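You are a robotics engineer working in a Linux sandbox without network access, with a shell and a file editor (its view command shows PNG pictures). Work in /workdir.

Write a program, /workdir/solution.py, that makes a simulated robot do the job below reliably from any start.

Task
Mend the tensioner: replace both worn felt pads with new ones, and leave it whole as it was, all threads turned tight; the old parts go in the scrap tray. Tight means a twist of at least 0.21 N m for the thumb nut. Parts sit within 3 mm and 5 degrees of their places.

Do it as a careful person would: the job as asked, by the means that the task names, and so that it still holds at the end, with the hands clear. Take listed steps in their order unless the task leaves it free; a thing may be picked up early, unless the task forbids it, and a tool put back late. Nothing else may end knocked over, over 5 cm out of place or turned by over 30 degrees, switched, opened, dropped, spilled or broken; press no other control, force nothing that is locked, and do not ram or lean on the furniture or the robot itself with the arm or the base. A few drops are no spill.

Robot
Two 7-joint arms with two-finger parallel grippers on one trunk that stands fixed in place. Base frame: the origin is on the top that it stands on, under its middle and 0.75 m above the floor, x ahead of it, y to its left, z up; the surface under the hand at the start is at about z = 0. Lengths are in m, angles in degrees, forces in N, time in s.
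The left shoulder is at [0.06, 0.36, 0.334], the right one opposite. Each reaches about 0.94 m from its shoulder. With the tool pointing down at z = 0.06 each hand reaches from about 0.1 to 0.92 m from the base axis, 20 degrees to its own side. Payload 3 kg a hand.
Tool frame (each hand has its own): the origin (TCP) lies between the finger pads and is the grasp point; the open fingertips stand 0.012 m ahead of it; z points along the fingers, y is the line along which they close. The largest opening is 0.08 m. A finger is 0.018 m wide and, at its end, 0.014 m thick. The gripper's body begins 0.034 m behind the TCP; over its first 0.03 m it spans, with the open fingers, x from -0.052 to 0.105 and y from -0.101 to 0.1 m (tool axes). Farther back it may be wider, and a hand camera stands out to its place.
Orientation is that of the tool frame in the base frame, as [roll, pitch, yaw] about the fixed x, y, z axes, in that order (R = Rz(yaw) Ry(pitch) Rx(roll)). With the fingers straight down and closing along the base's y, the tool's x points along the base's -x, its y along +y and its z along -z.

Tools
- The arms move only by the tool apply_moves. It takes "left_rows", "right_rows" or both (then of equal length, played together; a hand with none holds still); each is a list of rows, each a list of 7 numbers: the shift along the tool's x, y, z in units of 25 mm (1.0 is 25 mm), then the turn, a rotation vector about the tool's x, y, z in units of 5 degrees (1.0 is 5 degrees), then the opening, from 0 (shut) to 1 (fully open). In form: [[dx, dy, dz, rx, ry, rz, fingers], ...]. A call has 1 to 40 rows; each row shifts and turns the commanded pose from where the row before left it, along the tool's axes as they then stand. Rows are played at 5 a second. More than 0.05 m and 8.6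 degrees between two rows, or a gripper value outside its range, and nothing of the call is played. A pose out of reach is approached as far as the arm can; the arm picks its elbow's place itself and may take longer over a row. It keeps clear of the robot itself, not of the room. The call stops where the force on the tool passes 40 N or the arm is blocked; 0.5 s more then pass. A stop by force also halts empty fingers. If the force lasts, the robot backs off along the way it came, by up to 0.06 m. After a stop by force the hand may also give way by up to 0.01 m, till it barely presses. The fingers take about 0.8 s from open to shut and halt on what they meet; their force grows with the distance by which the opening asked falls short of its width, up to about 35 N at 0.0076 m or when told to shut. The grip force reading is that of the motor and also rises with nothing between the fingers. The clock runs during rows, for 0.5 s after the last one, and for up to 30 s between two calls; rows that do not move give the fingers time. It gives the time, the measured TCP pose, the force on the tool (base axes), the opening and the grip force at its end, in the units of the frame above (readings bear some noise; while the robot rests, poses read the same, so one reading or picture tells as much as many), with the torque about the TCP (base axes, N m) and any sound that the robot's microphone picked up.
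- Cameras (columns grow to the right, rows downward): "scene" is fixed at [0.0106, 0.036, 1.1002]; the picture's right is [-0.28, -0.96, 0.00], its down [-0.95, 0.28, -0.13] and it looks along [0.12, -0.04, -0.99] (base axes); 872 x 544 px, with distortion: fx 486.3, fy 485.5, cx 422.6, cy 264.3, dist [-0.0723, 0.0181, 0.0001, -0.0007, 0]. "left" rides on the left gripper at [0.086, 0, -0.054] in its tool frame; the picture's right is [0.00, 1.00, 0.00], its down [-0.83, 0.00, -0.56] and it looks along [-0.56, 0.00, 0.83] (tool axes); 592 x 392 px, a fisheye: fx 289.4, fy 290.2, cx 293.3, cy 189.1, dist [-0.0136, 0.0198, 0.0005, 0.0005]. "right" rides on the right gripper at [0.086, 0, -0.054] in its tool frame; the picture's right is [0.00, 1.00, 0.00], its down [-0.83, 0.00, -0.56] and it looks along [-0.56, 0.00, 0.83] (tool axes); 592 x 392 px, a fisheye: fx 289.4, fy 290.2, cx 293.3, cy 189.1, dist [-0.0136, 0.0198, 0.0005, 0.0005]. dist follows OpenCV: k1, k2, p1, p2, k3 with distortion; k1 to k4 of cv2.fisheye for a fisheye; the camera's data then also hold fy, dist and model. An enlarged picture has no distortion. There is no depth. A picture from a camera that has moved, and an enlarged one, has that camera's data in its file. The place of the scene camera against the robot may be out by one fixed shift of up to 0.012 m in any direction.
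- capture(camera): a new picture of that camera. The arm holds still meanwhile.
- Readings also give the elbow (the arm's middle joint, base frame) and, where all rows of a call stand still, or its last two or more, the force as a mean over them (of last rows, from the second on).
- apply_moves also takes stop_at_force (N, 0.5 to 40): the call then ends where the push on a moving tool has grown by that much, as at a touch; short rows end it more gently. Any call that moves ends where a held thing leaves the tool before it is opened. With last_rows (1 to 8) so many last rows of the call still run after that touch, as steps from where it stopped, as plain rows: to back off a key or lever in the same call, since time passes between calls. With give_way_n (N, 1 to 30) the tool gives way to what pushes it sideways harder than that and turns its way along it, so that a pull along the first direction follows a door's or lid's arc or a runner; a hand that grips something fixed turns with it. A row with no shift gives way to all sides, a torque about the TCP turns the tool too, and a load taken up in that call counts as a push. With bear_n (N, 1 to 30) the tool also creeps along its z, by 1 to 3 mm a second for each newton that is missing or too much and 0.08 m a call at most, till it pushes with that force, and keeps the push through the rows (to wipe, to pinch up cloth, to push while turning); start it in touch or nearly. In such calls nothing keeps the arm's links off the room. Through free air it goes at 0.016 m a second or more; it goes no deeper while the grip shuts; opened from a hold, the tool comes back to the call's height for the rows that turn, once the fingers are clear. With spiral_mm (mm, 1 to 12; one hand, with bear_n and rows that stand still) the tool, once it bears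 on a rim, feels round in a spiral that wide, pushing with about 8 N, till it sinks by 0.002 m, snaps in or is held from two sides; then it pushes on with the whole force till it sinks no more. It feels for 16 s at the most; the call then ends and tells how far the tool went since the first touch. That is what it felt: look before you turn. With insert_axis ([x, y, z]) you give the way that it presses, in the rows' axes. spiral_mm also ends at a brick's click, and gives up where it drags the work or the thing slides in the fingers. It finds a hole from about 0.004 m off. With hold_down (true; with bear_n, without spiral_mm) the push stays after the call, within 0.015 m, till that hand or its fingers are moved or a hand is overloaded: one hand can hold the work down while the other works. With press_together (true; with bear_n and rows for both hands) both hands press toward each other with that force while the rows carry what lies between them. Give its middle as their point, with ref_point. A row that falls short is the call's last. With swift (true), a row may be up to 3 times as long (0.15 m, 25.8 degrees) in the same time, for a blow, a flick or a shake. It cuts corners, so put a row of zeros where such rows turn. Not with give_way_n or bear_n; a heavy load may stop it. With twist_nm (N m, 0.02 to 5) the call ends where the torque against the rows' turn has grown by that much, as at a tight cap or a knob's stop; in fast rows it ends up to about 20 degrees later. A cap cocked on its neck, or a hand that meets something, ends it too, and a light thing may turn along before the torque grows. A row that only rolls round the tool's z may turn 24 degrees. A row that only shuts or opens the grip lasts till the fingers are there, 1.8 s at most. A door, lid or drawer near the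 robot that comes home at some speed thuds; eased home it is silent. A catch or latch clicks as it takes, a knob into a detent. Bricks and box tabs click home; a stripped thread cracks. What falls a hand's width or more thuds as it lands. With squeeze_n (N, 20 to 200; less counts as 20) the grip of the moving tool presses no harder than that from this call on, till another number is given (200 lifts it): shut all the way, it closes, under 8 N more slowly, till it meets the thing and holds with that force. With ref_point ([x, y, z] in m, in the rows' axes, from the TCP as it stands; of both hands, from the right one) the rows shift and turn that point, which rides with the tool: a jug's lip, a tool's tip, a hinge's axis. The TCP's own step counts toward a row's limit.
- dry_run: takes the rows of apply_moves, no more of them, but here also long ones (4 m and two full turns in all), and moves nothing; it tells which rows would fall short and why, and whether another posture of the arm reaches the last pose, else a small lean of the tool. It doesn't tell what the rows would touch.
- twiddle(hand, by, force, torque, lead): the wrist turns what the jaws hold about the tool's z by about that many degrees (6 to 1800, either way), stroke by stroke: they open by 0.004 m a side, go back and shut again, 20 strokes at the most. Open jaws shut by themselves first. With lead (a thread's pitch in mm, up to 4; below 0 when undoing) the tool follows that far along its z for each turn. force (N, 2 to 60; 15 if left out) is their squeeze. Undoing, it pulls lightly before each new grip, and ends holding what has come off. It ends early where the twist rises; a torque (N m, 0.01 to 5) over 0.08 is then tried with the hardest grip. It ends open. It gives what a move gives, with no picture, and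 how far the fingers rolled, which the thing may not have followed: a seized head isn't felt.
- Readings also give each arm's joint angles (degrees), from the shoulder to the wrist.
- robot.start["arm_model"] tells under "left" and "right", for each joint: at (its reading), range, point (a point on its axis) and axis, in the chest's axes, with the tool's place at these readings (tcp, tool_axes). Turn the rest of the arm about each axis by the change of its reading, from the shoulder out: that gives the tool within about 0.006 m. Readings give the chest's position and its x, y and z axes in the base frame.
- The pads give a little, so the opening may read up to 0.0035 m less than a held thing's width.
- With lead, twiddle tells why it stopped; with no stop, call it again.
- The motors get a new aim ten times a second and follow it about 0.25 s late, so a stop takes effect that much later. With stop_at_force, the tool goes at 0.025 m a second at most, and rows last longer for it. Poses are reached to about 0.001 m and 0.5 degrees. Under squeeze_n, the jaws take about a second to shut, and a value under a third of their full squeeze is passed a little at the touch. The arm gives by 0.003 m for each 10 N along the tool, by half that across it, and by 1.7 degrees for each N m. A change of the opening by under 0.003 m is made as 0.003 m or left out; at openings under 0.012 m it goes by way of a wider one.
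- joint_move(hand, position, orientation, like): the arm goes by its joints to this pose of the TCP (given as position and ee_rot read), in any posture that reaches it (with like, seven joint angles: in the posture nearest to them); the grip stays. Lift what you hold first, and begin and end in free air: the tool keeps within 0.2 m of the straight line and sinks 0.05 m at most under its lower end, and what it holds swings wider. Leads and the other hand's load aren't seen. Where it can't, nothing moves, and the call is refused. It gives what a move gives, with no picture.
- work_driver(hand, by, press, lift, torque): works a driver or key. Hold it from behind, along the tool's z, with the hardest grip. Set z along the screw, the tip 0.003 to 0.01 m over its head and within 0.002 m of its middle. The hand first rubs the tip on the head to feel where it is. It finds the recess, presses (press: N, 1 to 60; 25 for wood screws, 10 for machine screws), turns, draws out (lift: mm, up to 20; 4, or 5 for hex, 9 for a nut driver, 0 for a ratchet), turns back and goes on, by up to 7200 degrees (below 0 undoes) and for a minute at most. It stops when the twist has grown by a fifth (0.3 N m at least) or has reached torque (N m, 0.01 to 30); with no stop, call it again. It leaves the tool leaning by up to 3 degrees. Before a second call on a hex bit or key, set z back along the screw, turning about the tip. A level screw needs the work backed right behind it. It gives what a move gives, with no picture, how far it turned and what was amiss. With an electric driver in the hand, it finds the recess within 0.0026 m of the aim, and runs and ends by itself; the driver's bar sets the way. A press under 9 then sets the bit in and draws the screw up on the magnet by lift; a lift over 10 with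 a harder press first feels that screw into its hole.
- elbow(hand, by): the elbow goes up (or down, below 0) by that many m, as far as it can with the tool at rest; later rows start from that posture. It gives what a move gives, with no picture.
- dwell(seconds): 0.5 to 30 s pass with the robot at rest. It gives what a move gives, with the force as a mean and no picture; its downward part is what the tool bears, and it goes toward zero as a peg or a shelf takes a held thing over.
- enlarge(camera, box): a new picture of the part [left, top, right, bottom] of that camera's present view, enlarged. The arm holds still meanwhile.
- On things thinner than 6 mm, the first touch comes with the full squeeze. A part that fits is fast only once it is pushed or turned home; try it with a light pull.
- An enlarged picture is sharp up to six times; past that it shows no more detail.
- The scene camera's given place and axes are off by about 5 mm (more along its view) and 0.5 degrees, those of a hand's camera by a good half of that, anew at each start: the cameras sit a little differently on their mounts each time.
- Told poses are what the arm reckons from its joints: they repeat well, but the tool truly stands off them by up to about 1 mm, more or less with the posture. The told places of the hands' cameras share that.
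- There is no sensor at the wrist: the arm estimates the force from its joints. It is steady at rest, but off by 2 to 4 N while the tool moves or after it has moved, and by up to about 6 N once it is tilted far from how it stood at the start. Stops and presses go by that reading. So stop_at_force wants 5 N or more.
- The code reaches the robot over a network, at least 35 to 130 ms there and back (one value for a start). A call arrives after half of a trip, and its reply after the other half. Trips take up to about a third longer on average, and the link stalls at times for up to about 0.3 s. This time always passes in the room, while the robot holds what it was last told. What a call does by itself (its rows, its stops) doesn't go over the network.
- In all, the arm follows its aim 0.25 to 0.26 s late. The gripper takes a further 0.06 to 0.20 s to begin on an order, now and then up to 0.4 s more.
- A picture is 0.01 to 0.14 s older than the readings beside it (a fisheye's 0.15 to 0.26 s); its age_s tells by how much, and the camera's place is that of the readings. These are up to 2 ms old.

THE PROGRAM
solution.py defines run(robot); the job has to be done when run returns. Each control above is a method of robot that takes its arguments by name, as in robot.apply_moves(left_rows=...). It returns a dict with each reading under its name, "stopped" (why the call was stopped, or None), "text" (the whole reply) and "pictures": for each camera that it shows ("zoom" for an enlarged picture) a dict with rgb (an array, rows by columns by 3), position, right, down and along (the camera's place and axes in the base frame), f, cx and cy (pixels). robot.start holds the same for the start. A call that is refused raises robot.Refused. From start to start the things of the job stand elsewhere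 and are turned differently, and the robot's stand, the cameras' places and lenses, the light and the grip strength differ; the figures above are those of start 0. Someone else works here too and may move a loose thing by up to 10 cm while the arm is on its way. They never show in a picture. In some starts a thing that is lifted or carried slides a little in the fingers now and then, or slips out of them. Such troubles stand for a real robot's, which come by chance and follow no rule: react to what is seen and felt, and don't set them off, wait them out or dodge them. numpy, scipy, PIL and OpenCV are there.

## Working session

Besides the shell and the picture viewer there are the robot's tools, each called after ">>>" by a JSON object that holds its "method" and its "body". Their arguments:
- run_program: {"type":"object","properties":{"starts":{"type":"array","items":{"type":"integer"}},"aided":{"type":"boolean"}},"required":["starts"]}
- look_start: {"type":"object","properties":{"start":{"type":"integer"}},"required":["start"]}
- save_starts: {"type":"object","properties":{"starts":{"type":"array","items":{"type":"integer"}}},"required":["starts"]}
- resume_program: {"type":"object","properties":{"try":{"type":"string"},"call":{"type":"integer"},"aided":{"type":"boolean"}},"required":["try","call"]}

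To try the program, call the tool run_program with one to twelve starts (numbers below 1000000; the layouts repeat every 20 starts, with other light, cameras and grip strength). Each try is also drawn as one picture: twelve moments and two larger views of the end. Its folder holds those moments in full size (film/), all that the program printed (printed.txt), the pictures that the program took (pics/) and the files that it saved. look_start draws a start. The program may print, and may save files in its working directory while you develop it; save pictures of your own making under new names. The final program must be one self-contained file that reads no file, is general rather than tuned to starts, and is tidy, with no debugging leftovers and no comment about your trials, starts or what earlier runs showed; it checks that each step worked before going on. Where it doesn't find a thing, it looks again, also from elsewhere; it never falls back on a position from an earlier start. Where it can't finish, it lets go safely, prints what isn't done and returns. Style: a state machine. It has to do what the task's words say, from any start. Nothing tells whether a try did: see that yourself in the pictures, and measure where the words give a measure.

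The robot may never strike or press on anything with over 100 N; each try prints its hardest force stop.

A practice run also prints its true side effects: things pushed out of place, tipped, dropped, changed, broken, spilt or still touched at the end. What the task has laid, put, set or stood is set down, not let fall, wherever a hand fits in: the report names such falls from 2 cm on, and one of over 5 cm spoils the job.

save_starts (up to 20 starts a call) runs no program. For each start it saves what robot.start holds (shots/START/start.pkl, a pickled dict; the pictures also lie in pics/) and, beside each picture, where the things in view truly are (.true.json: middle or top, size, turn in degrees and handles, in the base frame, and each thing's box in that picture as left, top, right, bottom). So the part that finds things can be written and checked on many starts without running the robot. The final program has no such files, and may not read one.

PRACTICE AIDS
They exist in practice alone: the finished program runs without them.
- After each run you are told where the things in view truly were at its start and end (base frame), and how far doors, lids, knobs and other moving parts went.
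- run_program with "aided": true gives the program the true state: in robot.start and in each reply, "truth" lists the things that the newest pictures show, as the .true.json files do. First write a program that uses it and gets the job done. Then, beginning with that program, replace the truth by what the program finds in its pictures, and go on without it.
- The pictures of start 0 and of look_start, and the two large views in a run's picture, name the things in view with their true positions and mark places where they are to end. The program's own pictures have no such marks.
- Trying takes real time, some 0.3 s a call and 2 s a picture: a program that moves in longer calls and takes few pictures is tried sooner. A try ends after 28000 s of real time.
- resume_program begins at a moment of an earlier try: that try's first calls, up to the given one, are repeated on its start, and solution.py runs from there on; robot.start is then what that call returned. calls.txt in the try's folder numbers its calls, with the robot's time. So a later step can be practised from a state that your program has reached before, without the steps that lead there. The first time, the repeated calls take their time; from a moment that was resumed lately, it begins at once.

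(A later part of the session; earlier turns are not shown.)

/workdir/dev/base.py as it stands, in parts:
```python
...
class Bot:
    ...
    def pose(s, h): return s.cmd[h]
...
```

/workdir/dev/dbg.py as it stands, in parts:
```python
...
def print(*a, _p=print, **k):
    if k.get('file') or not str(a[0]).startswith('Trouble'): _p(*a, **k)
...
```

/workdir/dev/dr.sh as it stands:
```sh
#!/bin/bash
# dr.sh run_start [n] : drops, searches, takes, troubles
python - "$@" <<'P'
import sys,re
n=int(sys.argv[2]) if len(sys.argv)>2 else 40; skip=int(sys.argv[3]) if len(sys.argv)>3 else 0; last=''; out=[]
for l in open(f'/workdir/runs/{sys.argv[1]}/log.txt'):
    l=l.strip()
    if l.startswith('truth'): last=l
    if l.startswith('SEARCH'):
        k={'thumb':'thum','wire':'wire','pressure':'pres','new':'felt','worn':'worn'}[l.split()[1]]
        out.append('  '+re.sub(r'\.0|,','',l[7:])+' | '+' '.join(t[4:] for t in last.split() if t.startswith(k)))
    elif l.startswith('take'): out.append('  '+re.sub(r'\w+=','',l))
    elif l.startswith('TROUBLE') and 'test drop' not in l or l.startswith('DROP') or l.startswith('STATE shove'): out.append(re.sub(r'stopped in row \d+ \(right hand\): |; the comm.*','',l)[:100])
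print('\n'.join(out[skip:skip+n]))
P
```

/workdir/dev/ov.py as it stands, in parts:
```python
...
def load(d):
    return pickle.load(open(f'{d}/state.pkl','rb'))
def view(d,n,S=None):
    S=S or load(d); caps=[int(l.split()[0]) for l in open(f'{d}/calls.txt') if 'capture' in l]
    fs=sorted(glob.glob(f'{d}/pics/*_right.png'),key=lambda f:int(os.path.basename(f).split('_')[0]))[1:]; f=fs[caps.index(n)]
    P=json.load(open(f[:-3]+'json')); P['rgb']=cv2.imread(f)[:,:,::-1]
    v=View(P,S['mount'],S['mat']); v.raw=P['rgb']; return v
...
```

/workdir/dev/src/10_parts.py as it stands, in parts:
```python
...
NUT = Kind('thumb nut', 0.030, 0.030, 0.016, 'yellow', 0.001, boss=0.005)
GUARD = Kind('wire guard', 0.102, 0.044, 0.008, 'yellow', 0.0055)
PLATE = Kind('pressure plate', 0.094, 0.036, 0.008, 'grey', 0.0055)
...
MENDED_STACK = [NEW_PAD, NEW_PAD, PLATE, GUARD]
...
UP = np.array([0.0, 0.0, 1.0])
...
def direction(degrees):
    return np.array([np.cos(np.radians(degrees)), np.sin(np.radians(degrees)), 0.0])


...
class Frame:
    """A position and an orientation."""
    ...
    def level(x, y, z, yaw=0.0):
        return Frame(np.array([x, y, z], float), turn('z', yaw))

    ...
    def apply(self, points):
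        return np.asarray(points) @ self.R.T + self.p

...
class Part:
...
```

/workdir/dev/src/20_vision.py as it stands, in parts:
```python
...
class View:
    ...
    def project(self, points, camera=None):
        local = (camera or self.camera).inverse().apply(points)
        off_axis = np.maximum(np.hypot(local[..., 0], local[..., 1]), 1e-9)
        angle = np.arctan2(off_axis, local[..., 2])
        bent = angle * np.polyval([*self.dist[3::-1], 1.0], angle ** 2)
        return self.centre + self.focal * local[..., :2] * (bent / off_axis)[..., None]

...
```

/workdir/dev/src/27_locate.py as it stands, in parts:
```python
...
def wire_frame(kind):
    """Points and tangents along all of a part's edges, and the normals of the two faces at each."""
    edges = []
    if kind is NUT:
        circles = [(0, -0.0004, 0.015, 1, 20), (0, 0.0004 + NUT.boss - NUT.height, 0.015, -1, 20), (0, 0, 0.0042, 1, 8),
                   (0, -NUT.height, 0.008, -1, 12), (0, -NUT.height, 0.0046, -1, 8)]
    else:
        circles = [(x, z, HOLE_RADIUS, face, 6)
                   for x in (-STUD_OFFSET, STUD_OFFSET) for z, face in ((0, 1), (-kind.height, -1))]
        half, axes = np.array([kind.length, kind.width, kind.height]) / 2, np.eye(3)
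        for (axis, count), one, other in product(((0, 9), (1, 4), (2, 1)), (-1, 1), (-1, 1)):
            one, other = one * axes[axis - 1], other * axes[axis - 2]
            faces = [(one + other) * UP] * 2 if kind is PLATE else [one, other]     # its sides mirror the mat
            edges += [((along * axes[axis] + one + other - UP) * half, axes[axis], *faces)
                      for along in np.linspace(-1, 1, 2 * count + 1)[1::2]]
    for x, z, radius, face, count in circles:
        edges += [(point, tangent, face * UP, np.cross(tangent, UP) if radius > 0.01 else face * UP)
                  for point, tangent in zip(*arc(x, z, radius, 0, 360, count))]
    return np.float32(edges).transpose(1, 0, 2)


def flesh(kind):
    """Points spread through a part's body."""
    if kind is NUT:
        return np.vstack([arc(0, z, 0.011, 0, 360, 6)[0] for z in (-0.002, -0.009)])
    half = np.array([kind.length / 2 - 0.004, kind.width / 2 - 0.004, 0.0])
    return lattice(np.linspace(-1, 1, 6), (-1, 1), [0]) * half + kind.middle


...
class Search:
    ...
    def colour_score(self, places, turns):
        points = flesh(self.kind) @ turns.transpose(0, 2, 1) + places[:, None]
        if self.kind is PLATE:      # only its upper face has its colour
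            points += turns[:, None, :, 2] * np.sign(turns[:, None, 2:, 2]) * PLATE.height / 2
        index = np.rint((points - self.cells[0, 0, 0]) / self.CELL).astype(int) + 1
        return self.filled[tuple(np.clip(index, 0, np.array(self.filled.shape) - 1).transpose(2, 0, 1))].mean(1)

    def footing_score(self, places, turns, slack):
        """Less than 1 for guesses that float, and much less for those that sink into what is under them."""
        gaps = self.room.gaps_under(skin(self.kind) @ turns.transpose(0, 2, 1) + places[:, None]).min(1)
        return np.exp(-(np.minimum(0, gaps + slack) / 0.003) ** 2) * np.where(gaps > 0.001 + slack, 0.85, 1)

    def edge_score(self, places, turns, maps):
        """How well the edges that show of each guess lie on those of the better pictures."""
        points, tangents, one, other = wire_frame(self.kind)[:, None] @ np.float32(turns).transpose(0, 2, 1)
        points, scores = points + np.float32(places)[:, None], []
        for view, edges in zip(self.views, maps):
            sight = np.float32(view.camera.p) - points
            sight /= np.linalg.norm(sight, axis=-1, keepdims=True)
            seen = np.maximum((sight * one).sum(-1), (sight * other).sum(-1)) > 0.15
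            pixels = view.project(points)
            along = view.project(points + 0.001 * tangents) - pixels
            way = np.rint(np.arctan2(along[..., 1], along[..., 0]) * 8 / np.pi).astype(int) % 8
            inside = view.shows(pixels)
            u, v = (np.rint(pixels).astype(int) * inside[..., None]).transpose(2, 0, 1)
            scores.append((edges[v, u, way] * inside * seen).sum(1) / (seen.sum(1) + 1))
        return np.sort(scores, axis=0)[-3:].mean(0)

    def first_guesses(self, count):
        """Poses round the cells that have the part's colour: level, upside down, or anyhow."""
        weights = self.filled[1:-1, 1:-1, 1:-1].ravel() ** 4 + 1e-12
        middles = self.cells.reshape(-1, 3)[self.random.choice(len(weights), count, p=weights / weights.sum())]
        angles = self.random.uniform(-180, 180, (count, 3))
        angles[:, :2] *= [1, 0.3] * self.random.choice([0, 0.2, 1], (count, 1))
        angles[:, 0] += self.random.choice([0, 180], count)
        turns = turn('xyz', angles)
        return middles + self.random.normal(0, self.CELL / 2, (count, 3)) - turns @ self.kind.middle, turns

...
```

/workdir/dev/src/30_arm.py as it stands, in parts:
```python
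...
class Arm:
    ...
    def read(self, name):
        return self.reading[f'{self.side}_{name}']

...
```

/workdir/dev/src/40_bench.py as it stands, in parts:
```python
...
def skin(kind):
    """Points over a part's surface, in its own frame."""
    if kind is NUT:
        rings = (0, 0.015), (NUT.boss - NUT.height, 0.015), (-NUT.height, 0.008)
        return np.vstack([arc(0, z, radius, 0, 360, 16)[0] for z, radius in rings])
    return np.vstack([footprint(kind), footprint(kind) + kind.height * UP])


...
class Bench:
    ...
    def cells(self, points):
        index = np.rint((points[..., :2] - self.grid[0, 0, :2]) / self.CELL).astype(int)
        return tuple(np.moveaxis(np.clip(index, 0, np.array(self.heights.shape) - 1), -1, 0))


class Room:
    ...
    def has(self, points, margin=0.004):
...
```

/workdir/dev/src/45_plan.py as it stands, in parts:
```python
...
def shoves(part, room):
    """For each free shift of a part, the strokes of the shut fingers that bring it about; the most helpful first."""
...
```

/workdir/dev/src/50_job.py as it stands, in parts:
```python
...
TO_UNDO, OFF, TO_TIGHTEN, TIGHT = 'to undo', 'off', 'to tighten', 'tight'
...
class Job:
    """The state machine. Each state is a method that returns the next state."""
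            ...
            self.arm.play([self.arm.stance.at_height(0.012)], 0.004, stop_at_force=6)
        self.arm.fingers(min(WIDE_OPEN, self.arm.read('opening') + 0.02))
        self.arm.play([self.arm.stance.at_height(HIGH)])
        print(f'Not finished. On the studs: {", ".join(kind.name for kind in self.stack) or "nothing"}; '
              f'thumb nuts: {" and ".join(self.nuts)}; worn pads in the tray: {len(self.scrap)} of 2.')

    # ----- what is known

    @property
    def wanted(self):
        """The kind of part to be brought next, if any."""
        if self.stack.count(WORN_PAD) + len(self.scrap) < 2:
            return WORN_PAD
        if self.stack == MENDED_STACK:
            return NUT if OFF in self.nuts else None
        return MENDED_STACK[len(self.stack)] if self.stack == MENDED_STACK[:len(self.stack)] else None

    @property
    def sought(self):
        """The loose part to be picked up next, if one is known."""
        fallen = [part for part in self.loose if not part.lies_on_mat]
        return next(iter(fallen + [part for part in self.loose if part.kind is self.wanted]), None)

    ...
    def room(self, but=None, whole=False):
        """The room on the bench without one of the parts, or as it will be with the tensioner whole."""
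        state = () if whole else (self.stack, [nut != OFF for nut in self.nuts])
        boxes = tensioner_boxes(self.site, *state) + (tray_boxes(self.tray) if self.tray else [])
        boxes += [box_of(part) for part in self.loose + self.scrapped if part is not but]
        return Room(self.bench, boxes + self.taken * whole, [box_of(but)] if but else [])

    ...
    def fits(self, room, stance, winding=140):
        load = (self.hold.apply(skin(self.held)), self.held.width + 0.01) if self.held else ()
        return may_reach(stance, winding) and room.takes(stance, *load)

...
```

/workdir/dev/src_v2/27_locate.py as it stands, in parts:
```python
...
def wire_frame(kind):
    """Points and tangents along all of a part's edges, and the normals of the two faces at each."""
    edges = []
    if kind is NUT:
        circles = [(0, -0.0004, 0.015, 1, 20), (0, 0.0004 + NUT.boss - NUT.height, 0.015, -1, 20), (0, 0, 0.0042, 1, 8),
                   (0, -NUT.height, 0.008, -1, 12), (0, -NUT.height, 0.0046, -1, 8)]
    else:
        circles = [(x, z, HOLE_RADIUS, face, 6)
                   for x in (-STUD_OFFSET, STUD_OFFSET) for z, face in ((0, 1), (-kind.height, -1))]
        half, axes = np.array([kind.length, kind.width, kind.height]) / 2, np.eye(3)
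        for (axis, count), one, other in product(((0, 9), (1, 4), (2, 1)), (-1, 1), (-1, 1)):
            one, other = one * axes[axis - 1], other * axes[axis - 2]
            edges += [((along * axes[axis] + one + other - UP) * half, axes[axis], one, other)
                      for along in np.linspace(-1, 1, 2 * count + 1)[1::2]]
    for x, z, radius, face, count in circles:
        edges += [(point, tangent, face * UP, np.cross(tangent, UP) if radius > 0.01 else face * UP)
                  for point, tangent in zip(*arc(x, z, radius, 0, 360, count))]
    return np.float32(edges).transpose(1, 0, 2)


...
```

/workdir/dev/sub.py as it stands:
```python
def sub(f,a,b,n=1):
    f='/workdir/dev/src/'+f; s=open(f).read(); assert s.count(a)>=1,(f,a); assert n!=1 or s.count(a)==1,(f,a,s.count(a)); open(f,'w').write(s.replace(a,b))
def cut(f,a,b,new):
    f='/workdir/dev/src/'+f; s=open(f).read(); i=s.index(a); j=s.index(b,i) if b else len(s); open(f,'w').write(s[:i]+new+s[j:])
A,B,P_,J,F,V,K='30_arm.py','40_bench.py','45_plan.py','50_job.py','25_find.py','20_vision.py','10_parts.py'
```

```bash
cd /workdir/dev/src; cat 20_vision.py 25_find.py
```

```text
# ---------------------------------------------------------------------------------------------
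# Seeing: pictures, outlines, and fitting the one to the other
# ---------------------------------------------------------------------------------------------

# For each colour of part, the mix of red, green and blue in which it stands out, the mat being grey.
TONES = {'yellow': (0.5, 0.25, -0.75), 'grey': (1.0, -0.5, -0.5), 'red': (0.6, -0.3, -0.3)}


class View:
    """A picture of the hand's fisheye camera.

    mount is the error of the camera's told pose; the colours are scaled so that the mat is grey.
    """

    def __init__(self, picture, mount, mat_colour):
        self.rgb = cv2.GaussianBlur(picture['rgb'].astype(np.float32), (0, 0), 0.7)
        self.rgb /= np.float32(mat_colour)
        self.told = Frame(np.array(picture['position'], float),
                          np.array([picture['right'], picture['down'], picture['along']], float).T)
        self.focal = np.array([picture['f'], picture['fy']])
        self.centre = np.array([picture['cx'], picture['cy']])
        self.dist = picture['dist']
        self.camera = self.told.nudged(mount)

    def project(self, points, camera=None):
        local = (camera or self.camera).inverse().apply(points)
        off_axis = np.maximum(np.hypot(local[..., 0], local[..., 1]), 1e-9)
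        angle = np.arctan2(off_axis, local[..., 2])
        bent = angle * np.polyval([*self.dist[3::-1], 1.0], angle ** 2)
        return self.centre + self.focal * local[..., :2] * (bent / off_axis)[..., None]

    def shows(self, pixels):
        rows, columns = self.rgb.shape[:2]
        inside = ((pixels >= 3) & (pixels < [columns - 3, rows - 3])).all(-1)
        return inside & (np.linalg.norm(pixels - self.centre, axis=-1) < 0.5 * columns)

    def colours(self, pixels):
        grid = pixels.reshape(-1, pixels.shape[-2], 2).astype(np.float32)
        values = cv2.remap(self.rgb, grid, None, cv2.INTER_LINEAR, borderMode=cv2.BORDER_REPLICATE)
        return values.reshape(*pixels.shape[:-1], 3)


def segment(a, b):
    length = np.linalg.norm(b - a)
    along = np.linspace(0.002, length - 0.002, max(2, int(length / 0.003)))[:, None]
    tangent = (b - a) / length
    return a + along * tangent, np.tile(tangent, (len(along), 1))


def arc(x, z, radius, start, end, count):
    angles = np.radians(start + (end - start) * (np.arange(count) + 0.5) / count)
    cos, sin = np.cos(angles), np.sin(angles)
    return (np.stack([x + radius * cos, radius * sin, np.full(count, z)], 1),
            np.sign(end - start) * np.stack([-sin, cos, np.zeros(count)], 1))


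def outline(kind, eye):
    """Points and tangents of a part's silhouette and holes as seen from eye, in the part's frame.

    The part lies to the left of each tangent.
    """
    if kind is NUT:
        edges = [arc(0, -0.0003, 0.015, 0, 360, 36), arc(0, 0, 0.0042, 360, 0, 12)]
    else:
        half = np.array([kind.length / 2, kind.width / 2, 0.0])
        corners = [half * signs for signs in ([1, 1, 0], [-1, 1, 0], [-1, -1, 0], [1, -1, 0])]
        edges = []
        for a, b in zip(corners, corners[1:] + corners[:1]):
            middle = (a + b) / 2
            side_shows = (eye - middle) @ middle > 0 and kind is not PLATE
            drop = kind.height * UP * side_shows
            edges.append(segment(a - drop, b - drop))
        if kind is not TRAY:
            edges += [arc(x, 0, HOLE_RADIUS, 360, 0, 14) for x in (-STUD_OFFSET, STUD_OFFSET)]
    return np.vstack([e[0] for e in edges]), np.vstack([e[1] for e in edges])


def hidden(points, eye, uprights):
    """Which points lie behind one of the upright cylinders (x, y, radius, top) as seen from eye."""
    behind = np.zeros(len(points), bool)
    for x, y, radius, top in uprights:
        reach = np.clip((top - points[:, 2]) / (eye[2] - points[:, 2]), 0, 1)
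        ray = (eye - points)[:, :2] * reach[:, None]
        to_axis = np.array([x, y]) - points[:, :2]
        share = np.clip((to_axis * ray).sum(1) / ((ray ** 2).sum(1) + 1e-12), 0, 1)
        behind |= np.linalg.norm(to_axis - share[:, None] * ray, axis=1) < radius
    return behind


class Edges:
    """How strong an edge a picture has across each point of a part's outline, near a pose."""
    STEP = 0.5
    FAINT = 0.012

    def __init__(self, view, kind, pose, reach, uprights=()):
        eye = view.camera.p
        points, tangents = outline(kind, pose.inverse().apply(eye))
        pixels = view.project(pose.apply(points))
        keep = view.shows(pixels) & ~hidden(pose.apply(points), eye, uprights)
        self.in_view = view.shows(pixels).mean()
        self.view, self.points, self.pixels = view, points[keep], pixels[keep]
        along = view.project(pose.apply(self.points + 1e-4 * tangents[keep])) - self.pixels
        along /= np.linalg.norm(along, axis=1, keepdims=True) + 1e-12
        self.normals = along[:, ::-1] * [-1, 1]
        self.offsets = np.arange(-reach, reach + 0.01, self.STEP)
        self.strength = np.zeros((len(self.points), len(self.offsets)))
        if len(self.points):
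            across = np.arange(-reach - 1, reach + 1.01, self.STEP)
            lines = self.pixels[:, None] + across[:, None] * self.normals[:, None]
            profile = np.mean([view.colours(lines + k * along[:, None]) for k in (-1, 0, 1)], axis=0)
            tone = profile @ TONES[kind.colour]
            fall = np.maximum(0, tone[:, :-4] - tone[:, 4:]) / 2
            self.strength = fall / (profile[..., 1].mean(1, keepdims=True) + 30)

    def shifts(self, pose, mount=None):
        """How far each point moves across its edge when the pose and the mount change to these."""
        camera = None if mount is None else self.view.told.nudged(mount)
        return ((self.view.project(pose.apply(self.points), camera) - self.pixels) * self.normals).sum(1)

    def peaks(self):
        """For each point the offset of the likeliest edge, and the trust in it."""
        s = self.strength
        inner = s[:, 1:-1]
        worth = (inner >= s[:, :-2]) * (inner > s[:, 2:]) * inner / (inner + 3 * self.FAINT)
        worth = worth * np.exp(-0.5 * (self.offsets[1:-1] / (0.6 * self.offsets[-1])) ** 2)
        rows, best = np.arange(len(s)), worth.argmax(1) + 1
        before, at, after = s[rows, best - 1], s[rows, best], s[rows, best + 1]
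        fraction = np.clip((before - after) / np.minimum(2 * (before - 2 * at + after), -1e-9), -0.5, 0.5)
        trust = (worth.max(1) > 0) * at ** 2 / (at ** 2 + (2 * self.FAINT) ** 2)
        return self.offsets[best] + fraction * self.STEP, trust


def slopes(function, size):
    """Jacobian at zero of a function of a small step."""
    base = function(np.zeros(size))
    return np.stack([(function(step) - base) / 1e-5 for step in np.eye(size) * 1e-5], 1)


def vote(view, kind, pose, spans, uprights=()):
    """Of a grid of poses within spans (three shifts, three turns), the one best on the edges."""
    spans = np.array([*spans[:3], *np.radians(spans[3:])])
    edges = Edges(view, kind, pose, 1, uprights)
    if len(edges.points) < 10:
        return pose
    gain = slopes(lambda step: edges.shifts(pose.nudged(step)), 6)
    sweep = np.abs(gain).max(0) * spans
    edges = Edges(view, kind, pose, min(40, np.ceil(sweep.sum()) + 2), uprights)
    counts = np.minimum(np.ceil(sweep / 1.2), 9).astype(int)
    grid = np.stack(np.meshgrid(*[np.linspace(-s, s, 2 * n + 1) for s, n in zip(spans, counts)]), -1)
    grid = grid.reshape(-1, 6)
    columns = np.rint((grid @ gain.T - edges.offsets[0]) / edges.STEP).astype(int)
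    worth = edges.strength / (edges.strength + 3 * edges.FAINT)
    scores = worth[np.arange(len(gain)), np.clip(columns, 0, len(edges.offsets) - 1)].mean(1)
    return pose.nudged(grid[scores.argmax()])


def robust_step(gain, offsets, trust, scatter, so_far):
    """Least-squares step that brings edge points onto their edges, deaf to stray ones.

    scatter holds how far each unknown is expected to stray, so_far how far it has strayed.
    """
    step, prior = np.zeros(len(scatter)), np.diag(1 / np.maximum(scatter, 1e-9) ** 2)
    for tolerance in (3.0, 1.5, 0.8, 0.6, 0.6):
        weights = trust / (1 + ((offsets - gain @ step) / tolerance) ** 2) ** 2
        step = np.linalg.solve((gain.T * weights) @ gain + prior, (gain.T * weights) @ offsets - prior @ so_far)
    return step


def support(view, kind, pose, uprights=()):
    """The share of a part's outline that lies on an edge of the picture."""
    edges = Edges(view, kind, pose, 2.5, uprights)
    if len(edges.points) < 10 or edges.in_view < 0.6:
        return 0.0
    offsets, trust = edges.peaks()
    tolerance = max(1.0, 0.0005 * view.focal[0] / np.linalg.norm(view.camera.p - pose.p))
    return float(np.mean((np.abs(offsets) < tolerance) * np.minimum(1, trust / 0.3)))


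def fit(view, kind, pose, scatter, uprights=()):
    """Refine a pose that is right to a few pixels; scatter (shifts, turns) is how unsure it is."""
    scatter = np.array([*scatter[:3], *np.radians(scatter[3:])])
    so_far = np.zeros(6)
    for reach in (4, 3, 2.5):
        edges = Edges(view, kind, pose, reach, uprights)
        if len(edges.points) < 10:
            break
        gain = slopes(lambda step: edges.shifts(pose.nudged(step)), 6)
        step = robust_step(gain, *edges.peaks(), scatter, so_far)
        pose, so_far = pose.nudged(step), so_far + step
    return pose


def calibrate(views, pose, uprights):
    """The camera's mount and the guard's pose, from pictures of the guard taken from all round."""
    mount, so_far = np.zeros(6), np.zeros(12)
    scatter = np.array([0.01, 0.01, 0.0002, 0, 0, 0.05, 0.003, 0.003, 0.003, 0.006, 0.006, 0.006])
    seen = []
    for view in views:
        view.camera = view.told
        rough = vote(view, GUARD, pose, (0.009, 0.009, 0, 0, 0, 3), uprights(pose))
        rough = vote(view, GUARD, rough, (0.002, 0.002, 0.008, 0, 0, 0), uprights(rough))
        seen.append(fit(view, GUARD, rough, (0.003, 0.003, 0.003, 0.5, 0.5, 1), uprights(rough)))
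    for _ in range(4):
        edges = [Edges(view, GUARD, at, 2.5, uprights(at)) for view, at in zip(views, seen)]

        def shifts(step):
            return np.concatenate([e.shifts(pose.nudged(step[:6]), mount + step[6:]) for e in edges])

        offsets, trust = (np.concatenate(column) for column in zip(*[e.peaks() for e in edges]))
        offsets = offsets - shifts(np.zeros(12))
        gain = slopes(shifts, 12)
        guess = np.linalg.solve((gain.T * trust) @ gain + np.diag(1 / np.maximum(scatter, 1e-9) ** 2),
                                (gain.T * trust) @ offsets - so_far / np.maximum(scatter, 1e-9) ** 2)
        step = guess + robust_step(gain, offsets - gain @ guess, trust, scatter, so_far + guess)
        pose, mount, so_far = pose.nudged(step[:6]), mount + step[6:], so_far + step
        for view in views:
            view.camera = view.told.nudged(mount)
        seen = [pose] * len(views)
    return mount, pose

def ground_grid(z, cell):
    """The points of a level grid over the bench, x along the first axis."""
    xs, ys = np.arange(BENCH[0], BENCH[1], cell), np.arange(BENCH[2], BENCH[3], cell)
    return lattice(xs, ys, [z]).reshape(len(xs), len(ys), 3)


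def plan_pixels(view, grid):
    """The pixels of a grid's points, and which of them the picture shows well."""
    pixels, ray = view.project(grid), view.camera.p - grid
    return pixels, view.shows(pixels) & (ray[..., 2] > 0.3 * np.linalg.norm(ray, axis=-1))


def tints(colours):
    """Red and blue, each over green."""
    return (colours[..., 0] + 4) / (colours[..., 1] + 4), (colours[..., 2] + 4) / (colours[..., 1] + 4)


def plan_view(view, grid):
    """The picture laid onto a grid: its tints, and where it tells them."""
    pixels, told = plan_pixels(view, grid)
    return *tints(view.colours(pixels)), told


def has_colour(colour, red, blue):
    if colour == 'yellow':
        return (red > 1.12) & (blue < 0.68)
    if colour == 'red':
        return (red > 2.1) & (blue > 0.72)
    if colour == 'grey':
        return (red > 1.2) & (red < 2.1) & (blue > 0.72) & (blue < 1.2)
    return (np.abs(np.log(red)) < 0.16) & (np.abs(np.log(blue)) < 0.11)


def mat_colour(view):
    """The commonest tint of the bench in front of the robot."""
    grid = ground_grid(0.0, 0.005)
    red, blue, told = plan_view(view, grid)
    told &= (np.abs(grid[..., 0] - 0.25) < 0.17) & (np.abs(grid[..., 1]) < 0.3)
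    return np.array([np.median(red[told]), 1.0, np.median(blue[told])])


def bare_mat(view):
    """The pixels that show the mat; small patches of its colour are something else."""
    alike = cv2.erode(np.uint8(has_colour('mat', *tints(view.rgb))), np.ones((3, 3)))
    _, labels, sizes, _ = cv2.connectedComponentsWithStats(alike, connectivity=4)
    return cv2.dilate(np.uint8((labels > 0) & (sizes[labels, cv2.CC_STAT_AREA] > 6000)), np.ones((3, 3)))


def stencil(kind, yaw, cell):
    """A filter that answers 1 to a patch of this part's shape with nothing like it round it."""
    half = int((np.hypot(kind.length, kind.width) / 2 + 0.014) / cell)
    x, y = np.meshgrid(*[np.arange(-half, half + 1) * cell] * 2, indexing='ij')
    cos, sin, _ = direction(yaw)
    if kind is NUT:
        outside = np.hypot(x, y) - kind.width / 2
    else:
        along, across = np.abs(x * cos + y * sin), np.abs(y * cos - x * sin)
        outside = np.maximum(along - kind.length / 2, across - kind.width / 2)
    inner, ring = outside < 0, (outside > 0.005) & (outside < 0.012)
    return (inner / inner.sum() - ring / ring.sum()).astype(np.float32)


def patches(view, kind, top):
    """Rough poses of the patches in a picture that have a part's colour and size, best first."""
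    cell = 0.004 if kind is TRAY else 0.002
    grid = ground_grid(top - kind.height / 3, cell)
    red, blue, told = plan_view(view, grid)
    alike = (has_colour(kind.colour, red, blue) & told).astype(np.float32)
    best, best_yaw = np.zeros(alike.shape, np.float32), np.zeros(alike.shape, np.float32)
    for yaw in [-90] if kind is NUT else np.arange(-180, 0, 7.5):
        answer = cv2.filter2D(alike, -1, stencil(kind, yaw, cell), borderType=cv2.BORDER_CONSTANT)
        best_yaw[answer > best] = yaw
        best = np.maximum(best, answer)
    found = []
    while len(found) < 8 and best.max() > 0.45:
        at = np.unravel_index(best.argmax(), best.shape)
        found.append(Frame.level(*grid[at][:2], top, float(best_yaw[at])))
        local = np.abs(found[-1].inverse().apply(grid))
        best[(local[..., 0] < 0.85 * kind.length) & (local[..., 1] < 0.85 * kind.width)] = 0
    return found


def top_colours(view, kind, pose):
    """The colours along a part's top, between its holes."""
    points = lattice(np.linspace(-0.22, 0.22, 21) * kind.length, np.linspace(-0.3, 0.3, 7) * kind.width, [0])
    return np.median(view.colours(view.project(pose.apply(points))).reshape(21, 7, 3), axis=1) + 4


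def is_grooved(colours):
    """Whether the dark groove that the wire has worn runs across the middle."""
    green = colours[:, 1]
    return green[6:15].min() < 0.8 * min(np.median(green[:6]), np.median(green[15:]))


def looks_like(view, kind, pose):
    colours = top_colours(view, kind, pose)
    red, _, blue = np.median(colours / colours[:, 1:2], axis=0)
    if kind.colour == 'grey' and is_grooved(colours) != kind.grooved:
        return False
    return bool(has_colour(kind.colour, red, blue))


def snap_level(view, kind, guess, span, uprights=()):
    """The level pose near a guess in which a part's outline lies best on the picture's edges."""
    spin = 0 if kind is NUT else 1
    pose = vote(view, kind, guess, (span, span, 0, 0, 0, 6 * spin), uprights)
    pose = vote(view, kind, pose, (0.002, 0.002, 0, 0, 0, 2 * spin), uprights)
    return fit(view, kind, pose, (0.003, 0.003, 0, 0, 0, 3 * spin), uprights)


def is_there(view, kind, pose, uprights=(), least=0.7):
    if kind is NUT:     # upside down, all of its outline but the hole still fits
        least = 0.88
    return support(view, kind, pose, uprights) > least and looks_like(view, kind, pose)


def find_guard(view):
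    """The pose of the guard on its studs, or None if the picture shows nothing like it."""
    guesses = patches(view, GUARD, GUARD_TOP)
    poses = [snap_level(view, GUARD, guess, 0.012, studs_with_nuts(guess)) for guess in guesses]
    return max((pose for pose in poses if is_there(view, GUARD, pose, studs_with_nuts(pose), 0.55)),
               key=lambda pose: support(view, GUARD, pose, studs_with_nuts(pose)), default=None)


def find_tray(view, last):
    """The pose of the tray, which may be where it was last seen and may be partly hidden; or None."""
    guesses = [guess @ Frame.level(0, 0, 0, yaw) for guess in patches(view, TRAY, TRAY.height)[:2] for yaw in (0, 90)]
    poses = [snap_level(view, TRAY, guess, 0.012) for guess in guesses + [last] if guess]
    pose = max(poses, key=lambda pose: support(view, TRAY, pose), default=None)
    return pose.facing(last.yaw if last else -90) if pose and support(view, TRAY, pose) > 0.5 else None


def studs(site):
    return [site.apply([x, 0, 0]) for x in (STUD_OFFSET, -STUD_OFFSET)]


def bare_studs(site):
    return [(x, y, 0.0058, STUD_TOP) for x, y, _ in studs(site)]


def studs_with_nuts(site):
    return [(x, y, 0.0165, NUT_TOP) for x, y, _ in studs(site)]
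```

```bash
cd /workdir/dev; ./dr.sh 037_start508 20 44 | cut -c1-150; grep -n "see.*pad" ../runs/037_start50[1-8]/log.txt | awk '{k=$4" "$5; s=$(NF-4); g=substr($(NF-1),2); gr=substr($NF,7); if (s>0.8) print k, g, gr}' | python -c "
import sys,numpy as np,collections
D=collections.defaultdict(list)
for l in sys.stdin:
    a=l.split(); D[a[0]].append((float(a[2]),float(a[3])))
for k,v in D.items(): print(k,len(v),np.percentile(np.array(v),[0,5,25,50,75,95,100],axis=0).T.round(2).tolist())
"
```

```text
  worn pad [677 681 685 689 693] sure 0.57 [169 123 14] tilt 90 bearing -103 | [287,80,33]/-90.0/0 [169,123,14]/-103.0/90
STATE shove call 693 t1086 held None ['worn'] ['off', 'off'] [-1, -1] loose [('worn pad', [164.0, 12
  worn pad [703 707 711 715 719] sure 0.58 [169 123 14] tilt 90 bearing -104 | [287,80,33]/-90.0/0 [169,123,14]/-103.0/90
STATE shove call 719 t1119 held None ['worn'] ['off', 'off'] [-1, -1] loose [('worn pad', [164.0, 12
  worn pad [729 733 737 741 745] sure 0.49 [121 50 10] tilt 174 bearing -153 | [287,80,33]/-90.0/0 [169,123,14]/-103.0/90
  worn pad [749 753 757 761 765] sure 0.56 [170 123 15] tilt 85 bearing 77 | [287,80,33]/-90.0/0 [169,123,14]/-103.0/90
STATE shove call 765 t1177 held None ['worn'] ['off', 'off'] [-1, -1] loose [('worn pad', [175.0, 12
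  worn pad [775 779 783 787 791] sure 0.47 [121 50 9] tilt 175 bearing -153 | [287,80,33]/-90.0/0 [169,123,14]/-103.0/90
  worn pad [795 799 803 807 811] sure 0.50 [121 49 8] tilt 175 bearing -156 | [287,80,33]/-90.0/0 [169,123,14]/-103.0/90
  take worn pad tilt 5 Grasp(-0.024, 0, -10, 180, 0.002, 0.016)
  new pad [839 843 847 851 855] sure 0.66 [169 123 14] tilt 91 bearing 77 | [361,269,5]/64.0/0 [308,-186,9]/-179.0/0
STATE shove call 855 t1302 held None ['worn'] ['off', 'off'] [-1, -1] loose [('new pad', [174.0, 122
  new pad [865 869 873 877 881] sure 0.55 [189 121 15] tilt 90 bearing -126 | [361,269,5]/64.0/0 [308,-186,9]/-179.0/0
STATE shove call 881 t1346 held None ['worn'] ['off', 'off'] [-1, -1] loose [('new pad', [193.0, 118
  new pad [891 895 899 903 907] sure 0.62 [208 148 15] tilt 90 bearing 54 | [361,269,5]/64.0/0 [308,-186,9]/-179.0/0
STATE shove call 907 t1387 held None ['worn'] ['off', 'off'] [-1, -1] loose [('new pad', [204.0, 151
  new pad [917 921 925 929 933] sure 0.64 [234 180 14] tilt 90 bearing -132 | [361,269,5]/64.0/0 [308,-186,9]/-179.0/0
STATE shove call 933 t1423 held None ['worn'] ['off', 'off'] [-1, -1] loose [('new pad', [238.0, 176
  new pad [943 947 951 955 959] sure 0.67 [287 223 14] tilt 91 bearing 47 | [361,269,5]/64.0/0 [308,-186,9]/-179.0/0
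STATE shove call 959 t1465 held None ['worn'] ['off', 'off'] [-1, -1] loose [('new pad', [291.0, 220
new 82 [[80.0, 106.05, 131.5, 154.0, 178.75, 215.8, 238.0], [0.51, 0.56, 0.98, 1.0, 1.02, 1.09, 1.22]]
worn 23 [[61.0, 61.5, 69.0, 75.0, 87.5, 92.8, 95.0], [0.44, 0.45, 0.47, 0.48, 0.5, 0.54, 0.54]]
```

```bash
cd /workdir/dev; cat ov.py | head -40; cat t_search.py; python - <<'P'
exec(open('/workdir/dev/ov.py').read().split("if __name__")[0])
d='/workdir/runs/037_start508'; S=load(d)
tiles=[]
for n in (270,274,278,282,286):
    v=view(d,n,S); px=v.project(np.array([[.147,.123,.018]]))[0]
    img=np.clip(v.rgb*S['mat'],0,255).astype(np.uint8)
    tiles.append(cv2.resize(cv2.getRectSubPix(img,(160,160),tuple(map(float,px))),None,fx=1.6,fy=1.6))
cv2.imwrite('/tmp/a.png',np.hstack(tiles)[...,::-1])
P
```

```text
# ov.py rundir out cols cell [n or n:kindprefix]...   overlays of logged sightings
import pickle,glob,sys,json,os
for f in sorted(glob.glob('/workdir/dev/src/[0-4]*.py')): exec(open(f).read())
KINDS={k.name:k for k in (NUT,GUARD,PLATE,NEW_PAD,WORN_PAD,TRAY)}
def kind_of(s):
    k=KINDS[s['kind']]; return replace(k,width=s.get('w',k.width)) if k.soft else k
def load(d):
    return pickle.load(open(f'{d}/state.pkl','rb'))
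def view(d,n,S=None):
    S=S or load(d); caps=[int(l.split()[0]) for l in open(f'{d}/calls.txt') if 'capture' in l]
    fs=sorted(glob.glob(f'{d}/pics/*_right.png'),key=lambda f:int(os.path.basename(f).split('_')[0]))[1:]; f=fs[caps.index(n)]
    P=json.load(open(f[:-3]+'json')); P['rgb']=cv2.imread(f)[:,:,::-1]
    v=View(P,S['mount'],S['mat']); v.raw=P['rgb']; return v
def draw(v,kind,pose,up=(),s=3,pad=25):
    e=Edges(v,kind,pose,2.5,up); im=cv2.resize(v.raw[:,:,::-1],None,fx=s,fy=s,interpolation=cv2.INTER_CUBIC).copy()
    if len(e.pixels)==0: return im
    o,t=e.peaks()
    for p,oo,tt in zip(e.pixels,o,t): cv2.circle(im,tuple(((p+.5)*s-.5).round().astype(int).tolist()),2,(0,0,255) if abs(oo)>1 or tt<.2 else (255,0,0),-1)
    m=(e.pixels.min(0)+e.pixels.max(0))/2; h=np.ptp(e.pixels,axis=0).max()/2+pad
    a=np.maximum((m-h)*s,0).astype(int); b=((m+h)*s).astype(int)
    return im[a[1]:b[1],a[0]:b[0]]
def sheet(ims,out,cols,cell):
    rows=[]
    ims2=[]
    for im,t in ims:
        k=cell/max(im.shape[:2]); im=cv2.resize(im,None,fx=k,fy=k,interpolation=cv2.INTER_AREA)[:cell,:cell].copy(); cv2.putText(im,t,(4,14),0,.45,(255,0,255),1); ims2.append(im)
    for i in range(0,len(ims2),cols):
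        r=ims2[i:i+cols]; o=np.zeros((max(x.shape[0] for x in r),cell*cols,3),np.uint8)
        for j,x in enumerate(r): o[:x.shape[0],j*cell:j*cell+x.shape[1]]=x
        rows.append(o)
    cv2.imwrite(out,np.vstack(rows))
if __name__=='__main__':
    out,cols,cell=sys.argv[1],int(sys.argv[2]),int(sys.argv[3]); ims=[]
    for a in sys.argv[4:]:
        if a.startswith('runs/'): d='/workdir/'+a; S=load(d); continue
        if a=='map':
            h=S['heights']; ims.append((cv2.applyColorMap(np.uint8(h[::-1,::-1]/.28*255),cv2.COLORMAP_JET).repeat(3,0).repeat(3,1),'map')); continue
        n,_,k=a.partition(':'); n=int(n); v=view(d,n,S)
        ss=[s for s in S['seen'] if s['n']==n and s['kind'].startswith(k)] if k!='raw' else []
        if not ss: ims.append((v.raw[:,:,::-1].copy(),f'{d[-3:]} {n}'))
import sys,time; exec(open('/workdir/dev/sv.py').read().split("if __name__=='__main__'")[0].replace("if __name__","if  __name__") if 0 else open('/workdir/dev/sv.py').read().rsplit("if __name__",1)[0])
import glob
KEY={'thumb nut':'thumb','wire guard':'wire','pressure plate':'pressure','new pad':'felt','worn pad':'worn'}
for r in sys.argv[1:]:
    r,*lim=r.split(':'); d='/workdir/runs/'+r; S=load(d); last=None
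    for i,s in enumerate(S['searches'][:int(lim[0]) if lim else 99]):
        if last is not None and np.linalg.norm(last-s['p'])<0.004: continue
        last=s['p']; vs,kind,room=setup(d,S,s); t=time.time(); pose,sure=Search(vs,kind,s['spot'],room).run(); part=Part(kind,pose); rest=at_rest(kind,pose)
        c=pose.apply([0,0,-kind.height/2]); tr=[t for t in s['truth'] or [] if t['name'].startswith(KEY[kind.name])]
        tr=min(tr,key=lambda t:np.linalg.norm(np.array(t.get('centre',t.get('top')))-c)) if tr else None
        print(r[-3:],i,kind.name[:5],'old %.2f t%.0f'%(s['sure'],Part(kind,Frame(s['p'],s['R'])).tilt),'new %.2f'%sure,(c*1000).round().astype(int),'t%.0f->%.0f'%(part.tilt,rest.tilt),'| true',tr and ((np.array(tr.get('centre',tr.get('top')))*1000).round().astype(int).tolist(),tr.get('tilt',0)),'%.0fs'%(time.time()-t))
```

View /tmp/a.png

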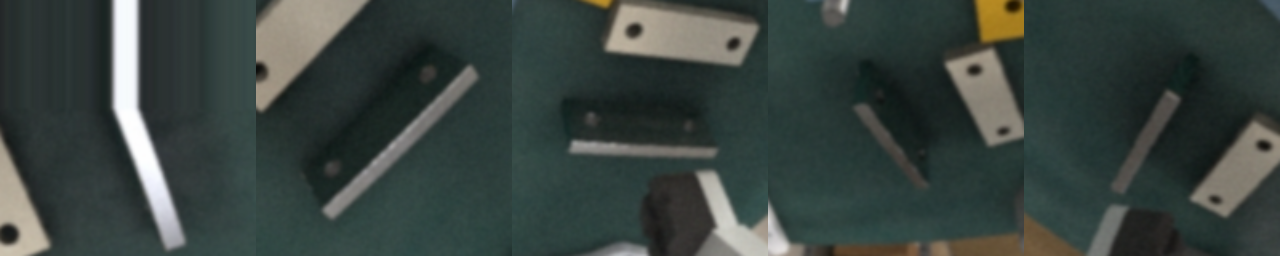

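```bash
cd /workdir/dev/src; cp -r ../src ../src_v3; python - <<'P'
exec(open('../sub.py').read()); L='27_locate.py'
sub(L,'''            faces = [(one + other) * UP] * 2 if kind is PLATE else [one, other]     # its sides mirror the mat
            edges += [((along * axes[axis] + one + other - UP) * half, axes[axis], *faces)
''','''            edges += [((along * axes[axis] + one + other - UP) * half, axes[axis], one, other)
''')
sub(L,'''        points = flesh(self.kind) @ turns.transpose(0, 2, 1) + places[:, None]
        if self.kind is PLATE:      # only its upper face has its colour
            points += turns[:, None, :, 2] * np.sign(turns[:, None, 2:, 2]) * PLATE.height / 2
''','''        points = flesh(self.kind)
        if self.kind is PLATE:      # only the face that is uppermost has its colour; the others mirror the mat
            up = turns[:, None, 2]
            uppermost = (np.abs(up) == np.abs(up[..., 1:]).max(-1, keepdims=True))
            points = np.where(uppermost, PLATE.middle + np.sign(up) * PLATE.size / 2, points)
        points = points @ turns.transpose(0, 2, 1) + places[:, None]
''')
sub(L,'''        points, scores = points + np.float32(places)[:, None], []
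''','''        points, scores = points + np.float32(places)[:, None], []
        if self.kind is PLATE:
            one, other = (normals * (normals[..., 2:] > 0.6) for normals in (one, other))
''')
sub(L,"half, axes = np.array([kind.length, kind.width, kind.height]) / 2, np.eye(3)","half, axes = kind.size / 2, np.eye(3)")
sub(L,"self.random.choice([0, 180], count)","self.random.choice([0, 90, 180], count, p=[0.4, 0.2, 0.4])")
sub(K,'''    @property
    def middle(self):
        return np.array([0.0, 0.0, (self.boss''','''    @property
    def size(self):
        return np.array([self.length, self.width, self.height])

    @property
    def middle(self):
        return np.array([0.0, 0.0, (self.boss''')
P
cd ..; grep -l "SEARCH pressure" ../runs/0[23]*/log.txt | xargs -n1 dirname | xargs -n1 basename | tr '\n' ' '; sed -i 's/        if last is not None and np/        if os.environ.get("KIND","") not in s["kind"]: continue\n        if last is not None and np/' t_search.py; nproc; for r in $(grep -l "SEARCH pressure" ../runs/0[23]*/log.txt | xargs -n1 dirname | xargs -n1 basename); do echo $r; done | KIND=pressure xargs -P 4 -n1 python t_search.py 2>&1 | cut -c1-130
```

```text
026_start400 027_start421 027_start424 027_start427 037_start501 037_start502 037_start503 037_start504 037_start505 037_start508 2
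400 0 press old 0.29 t174 new 0.29 [268  88  42] t126->54 | true ([449, 102, 18], 60) 20s
427 8 press old 0.62 t21 new 0.69 [192 118  15] t21->21 | true ([193, 119, 14], 23) 20s
427 9 press old 0.35 t7 new 0.70 [170 108   5] t3->0 | true ([170, 108, 4], 0) 19s
501 2 press old 0.79 t157 new 0.78 [201 -20  11] t158->22 | true ([201, -20, 11], 157) 20s
502 3 press old 0.68 t6 new 0.68 [230  86  15] t176->4 | true ([230, 87, 14], 6) 20s
502 4 press old 0.70 t13 new 0.70 [236 158  12] t167->13 | true ([236, 158, 12], 15) 18s
502 9 press old 0.74 t1 new 0.73 [132  71   5] t1->0 | true ([132, 71, 4], 0) 20s
503 2 press old 0.54 t32 new 0.54 [179 -26  13] t33->33 | true None 19s
503 3 press old 0.30 t107 new 0.83 [180 -29  19] t98->82 | true None 20s
503 4 press old 0.25 t164 new 0.85 [179 -26  19] t87->87 | true None 20s
504 2 press old 0.76 t3 new 0.76 [132 142  14] t3->0 | true ([132, 142, 14], 179) 20s
504 3 press old 0.72 t177 new 0.72 [132 142  14] t2->0 | true ([132, 142, 14], 179) 21s
505 9 press old 0.65 t179 new 0.65 [226  32   4] t1->0 | true None 20s
505 24 press old 0.65 t3 new 0.65 [225 103   4] t178->0 | true ([224, 103, 4], 0) 19s
508 4 press old 0.36 t2 new 0.40 [269  75  29] t91->89 | true ([147, 123, 18], 90) 14s
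508 5 press old 0.29 t179 new 0.46 [113 120  19] t76->76 | true ([147, 123, 18], 90) 14s
424 4 press old 0.55 t18 new 0.60 [227 128  76] t162->18 | true ([228, 128, 76], 18) 20s
424 5 press old 0.48 t1 new 0.73 [125 141   9] t6->6 | true ([126, 140, 10], 8) 19s
424 7 press old 0.45 t169 new 0.70 [109 127   7] t4->4 | true ([110, 127, 8], 7) 19s
424 21 press old 0.32 t112 new 0.46 [ 542 -398   18] t102->78 | true ([107, 125, 4], 0) 21s
424 22 press old 0.26 t161 new 0.34 [ 678 -213   26] t87->87 | true ([107, 125, 4], 0) 14s
424 23 press old 0.48 t72 new 0.57 [ 525 -158   63] t78->78 | true ([107, 125, 4], 0) 20s
424 24 press old 0.48 t107 new 0.60 [ 518 -165   68] t73->73 | true ([107, 125, 4], 0) 20s
424 25 press old 0.48 t70 new 0.44 [ 526 -146   64] t66->66 | true ([107, 125, 4], 0) 16s
424 26 press old 0.37 t70 new 0.54 [ 525 -168   61] t98->82 | true ([107, 125, 4], 0) 15s
424 27 press old 0.76 t2 new 0.78 [135 -15   4] t2->0 | true ([136, -15, 4], 0) 11s
421 6 press old 0.53 t160 new 0.59 [233 -23   9] t160->20 | true None 19s
421 8 press old 0.59 t1 new 0.67 [228  -6   4] t180->0 | true None 20s
421 10 press old 0.59 t178 new 0.66 [227  -5   5] t2->0 | true None 19s
421 13 press old 0.63 t1 new 0.68 [227  -4   4] t179->0 | true None 20s
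421 16 press old 0.61 t176 new 0.65 [226  -4   4] t1->0 | true None 19s
421 18 press old 0.60 t1 new 0.65 [226  -3   4] t179->0 | true None 19s
421 19 press old 0.63 t180 new 0.66 [226  -4   5] t1->0 | true None 20s
421 20 press old 0.61 t1 new 0.64 [226  -3   4] t179->0 | true None 18s
421 22 press old 0.63 t179 new 0.67 [226  -3   4] t1->0 | true None 15s
421 24 press old 0.63 t2 new 0.67 [226  -3   5] t178->0 | true None 9s
421 26 press old 0.62 t179 new 0.65 [225  -2   5] t178->0 | true None 9s
421 27 press old 0.62 t1 new 0.66 [225  -2   4] t1->0 | true None 10s
421 30 press old 0.61 t176 new 0.65 [224  -2   4] t178->0 | true None 9s
421 32 press old 0.61 t4 new 0.65 [224  -1   5] t3->0 | true None 9s
421 33 press old 0.61 t178 new 0.62 [225  -2   5] t2->0 | true None 9s
421 35 press old 0.62 t3 new 0.63 [223  -1   4] t3->0 | true None 9s
421 38 press old 0.63 t5 new 0.66 [224   2   5] t178->0 | true None 10s
421 39 press old 0.61 t176 new 0.64 [224   2   4] t2->0 | true None 9s
421 40 press old 0.62 t3 new 0.65 [225   5   4] t178->0 | true None 8s
421 41 press old 0.64 t177 new 0.68 [225   5   4] t178->0 | true None 10s
421 42 press old 0.63 t2 new 0.66 [225   5   4] t179->0 | true None 10s
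421 43 press old 0.63 t178 new 0.66 [225   5   4] t1->0 | true None 10s
421 44 press old 0.60 t3 new 0.63 [225   5   4] t178->0 | true None 9s
421 46 press old 0.61 t177 new 0.65 [224   6   4] t2->0 | true None 9s
421 49 press old 0.62 t3 new 0.65 [224   6   4] t177->0 | true None 10s
421 52 press old 0.59 t177 new 0.64 [222   7   4] t3->0 | true None 10s
421 53 press old 0.57 t1 new 0.63 [222   7   5] t4->4 | true None 10s
421 57 press old 0.59 t178 new 0.66 [221   8   4] t4->4 | true None 9s
421 58 press old 0.60 t4 new 0.62 [219  10   5] t179->0 | true None 8s
421 59 press old 0.58 t177 new 0.63 [220   9   5] t4->4 | true None 8s
421 60 press old 0.56 t4 new 0.60 [220  10   4] t177->0 | true None 8s
421 62 press old 0.56 t177 new 0.63 [219  10   5] t2->0 | true None 10s
421 67 press old 0.55 t2 new 0.60 [218  11   4] t2->0 | true None 10s
421 69 press old 0.55 t177 new 0.63 [218  11   5] t4->4 | true None 9s
421 72 press old 0.60 t179 new 0.65 [223  -1   4] t180->0 | true None 10s
421 73 press old 0.58 t3 new 0.62 [222  -1   4] t179->0 | true None 10s
421 76 press old 0.59 t177 new 0.63 [222   0   4] t3->0 | true None 10s
421 82 press old 0.62 t3 new 0.66 [223   5   5] t3->0 | true None 9s
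421 83 press old 0.61 t177 new 0.64 [223   5   5] t177->0 | true None 10s
421 85 press old 0.60 t3 new 0.64 [222   6   4] t1->0 | true None 10s
421 86 press old 0.62 t176 new 0.67 [222   6   5] t3->0 | true None 9s
421 88 press old 0.60 t3 new 0.65 [222   7   4] t2->0 | true None 10s
421 89 press old 0.58 t179 new 0.65 [221   7   4] t1->0 | true None 10s
421 91 press old 0.61 t3 new 0.66 [221   6   4] t177->0 | true None 10s
421 93 press old 0.59 t176 new 0.63 [220   8   4] t2->0 | true None 10s
421 96 press old 0.54 t3 new 0.61 [218   9   5] t1->0 | true None 10s
421 97 press old 0.55 t176 new 0.61 [219   9   4] t177->0 | true None 10s
```

```bash
cd /workdir/dev/src; python - <<'P'
exec(open('../sub.py').read()); L='27_locate.py'
sub(L,"* np.where(gaps > 0.001 + slack, 0.85, 1)","* np.interp(gaps - slack, (0.001, 0.002, 0.012, 0.03), (1, 0.85, 0.85, 0.6))")
sub(L,"        return np.exp(-(np.minimum(0, gaps + slack) / 0.003) ** 2) * np.interp(gaps - slack, (0.001, 0.002, 0.012, 0.03), (1, 0.85, 0.85, 0.6))",
"""        floating = np.interp(gaps - slack, (0.001, 0.002, 0.012, 0.03), (1, 0.85, 0.85, 0.6))
        return floating * np.exp(-(np.minimum(0, gaps + slack) / 0.003) ** 2)""")
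P
cat > ../t_g.py <<'E'
exec(open('/workdir/dev/ov.py').read().split("if __name__")[0]); exec(open('/workdir/dev/src/50_job.py').read())
import time
class R:
    start={f'{s}_{k}':v for s in('left','right') for k,v in dict(position=[.3,0,.3],ee_rot=[180,0,-90],opening=.03).items()}
d='/workdir/runs/037_start502'; S=load(d); j=Job(R); j.bench.heights=S['heights']; j.site=Frame.level(.287,.08,.064,-90); j.tray=Frame.level(.307,-.21,.028,-90)
j.stack=MENDED_STACK[:3]; j.nuts=[OFF,OFF]
part=Part(GUARD,Frame.level(.224,.062,.008,-91)); j.loose=[part,Part(NUT,Frame.level(.187,.091,.016)),Part(NUT,Frame.level(.223,-.045,.016))]; room=j.room(but=part)
for o in shoves(part,room):
    o=list(o); L=[s for s in o if all(j.fits(room,e) for e in s)]
    print(len(o),len(L),(o[0][1].p-o[0][0].p).round(3), sum(j.fits(room,s) for s,e in o), sum(j.fits(room,e) for s,e in o), sorted({(round(s.pitch),round(s.heading)) for s,_ in L[:40]})[:14])
body=part.pose.apply(skin(GUARD))+.003*UP
for w in (-91,89): print([room.has(body+n*direction(w),-.003) for n in (0,.02,.035,.05,.07)], [(body[:,2]<room.heights[room.bench.cells(body+n*direction(w))]).sum() for n in (0,.02,.035)])
E
python ../t_g.py; grep "STATE shove call 675" /workdir/runs/037_start502/log.txt
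```

```text
24 1 [-0.001 -0.043  0.   ] 1 1 [(-20, -181)]
24 1 [0.001 0.078 0.   ] 9 1 [(-20, -181)]
24 2 [0.001 0.043 0.   ] 9 2 [(-20, -181), (-20, -136)]
[True, True, True, False, False] [np.int64(0), np.int64(0), np.int64(0)]
[True, True, True, True, True] [np.int64(0), np.int64(0), np.int64(0)]
STATE shove call 675 t977 held None ['new', 'new', 'pressure'] ['off', 'off'] [-1, -1] loose [('wire guard', [224.0, 62.0]), ('thumb nut', [191.0, 91.0]), ('thumb nut', [223.0, -46.0])] dry 95 cpu111
```

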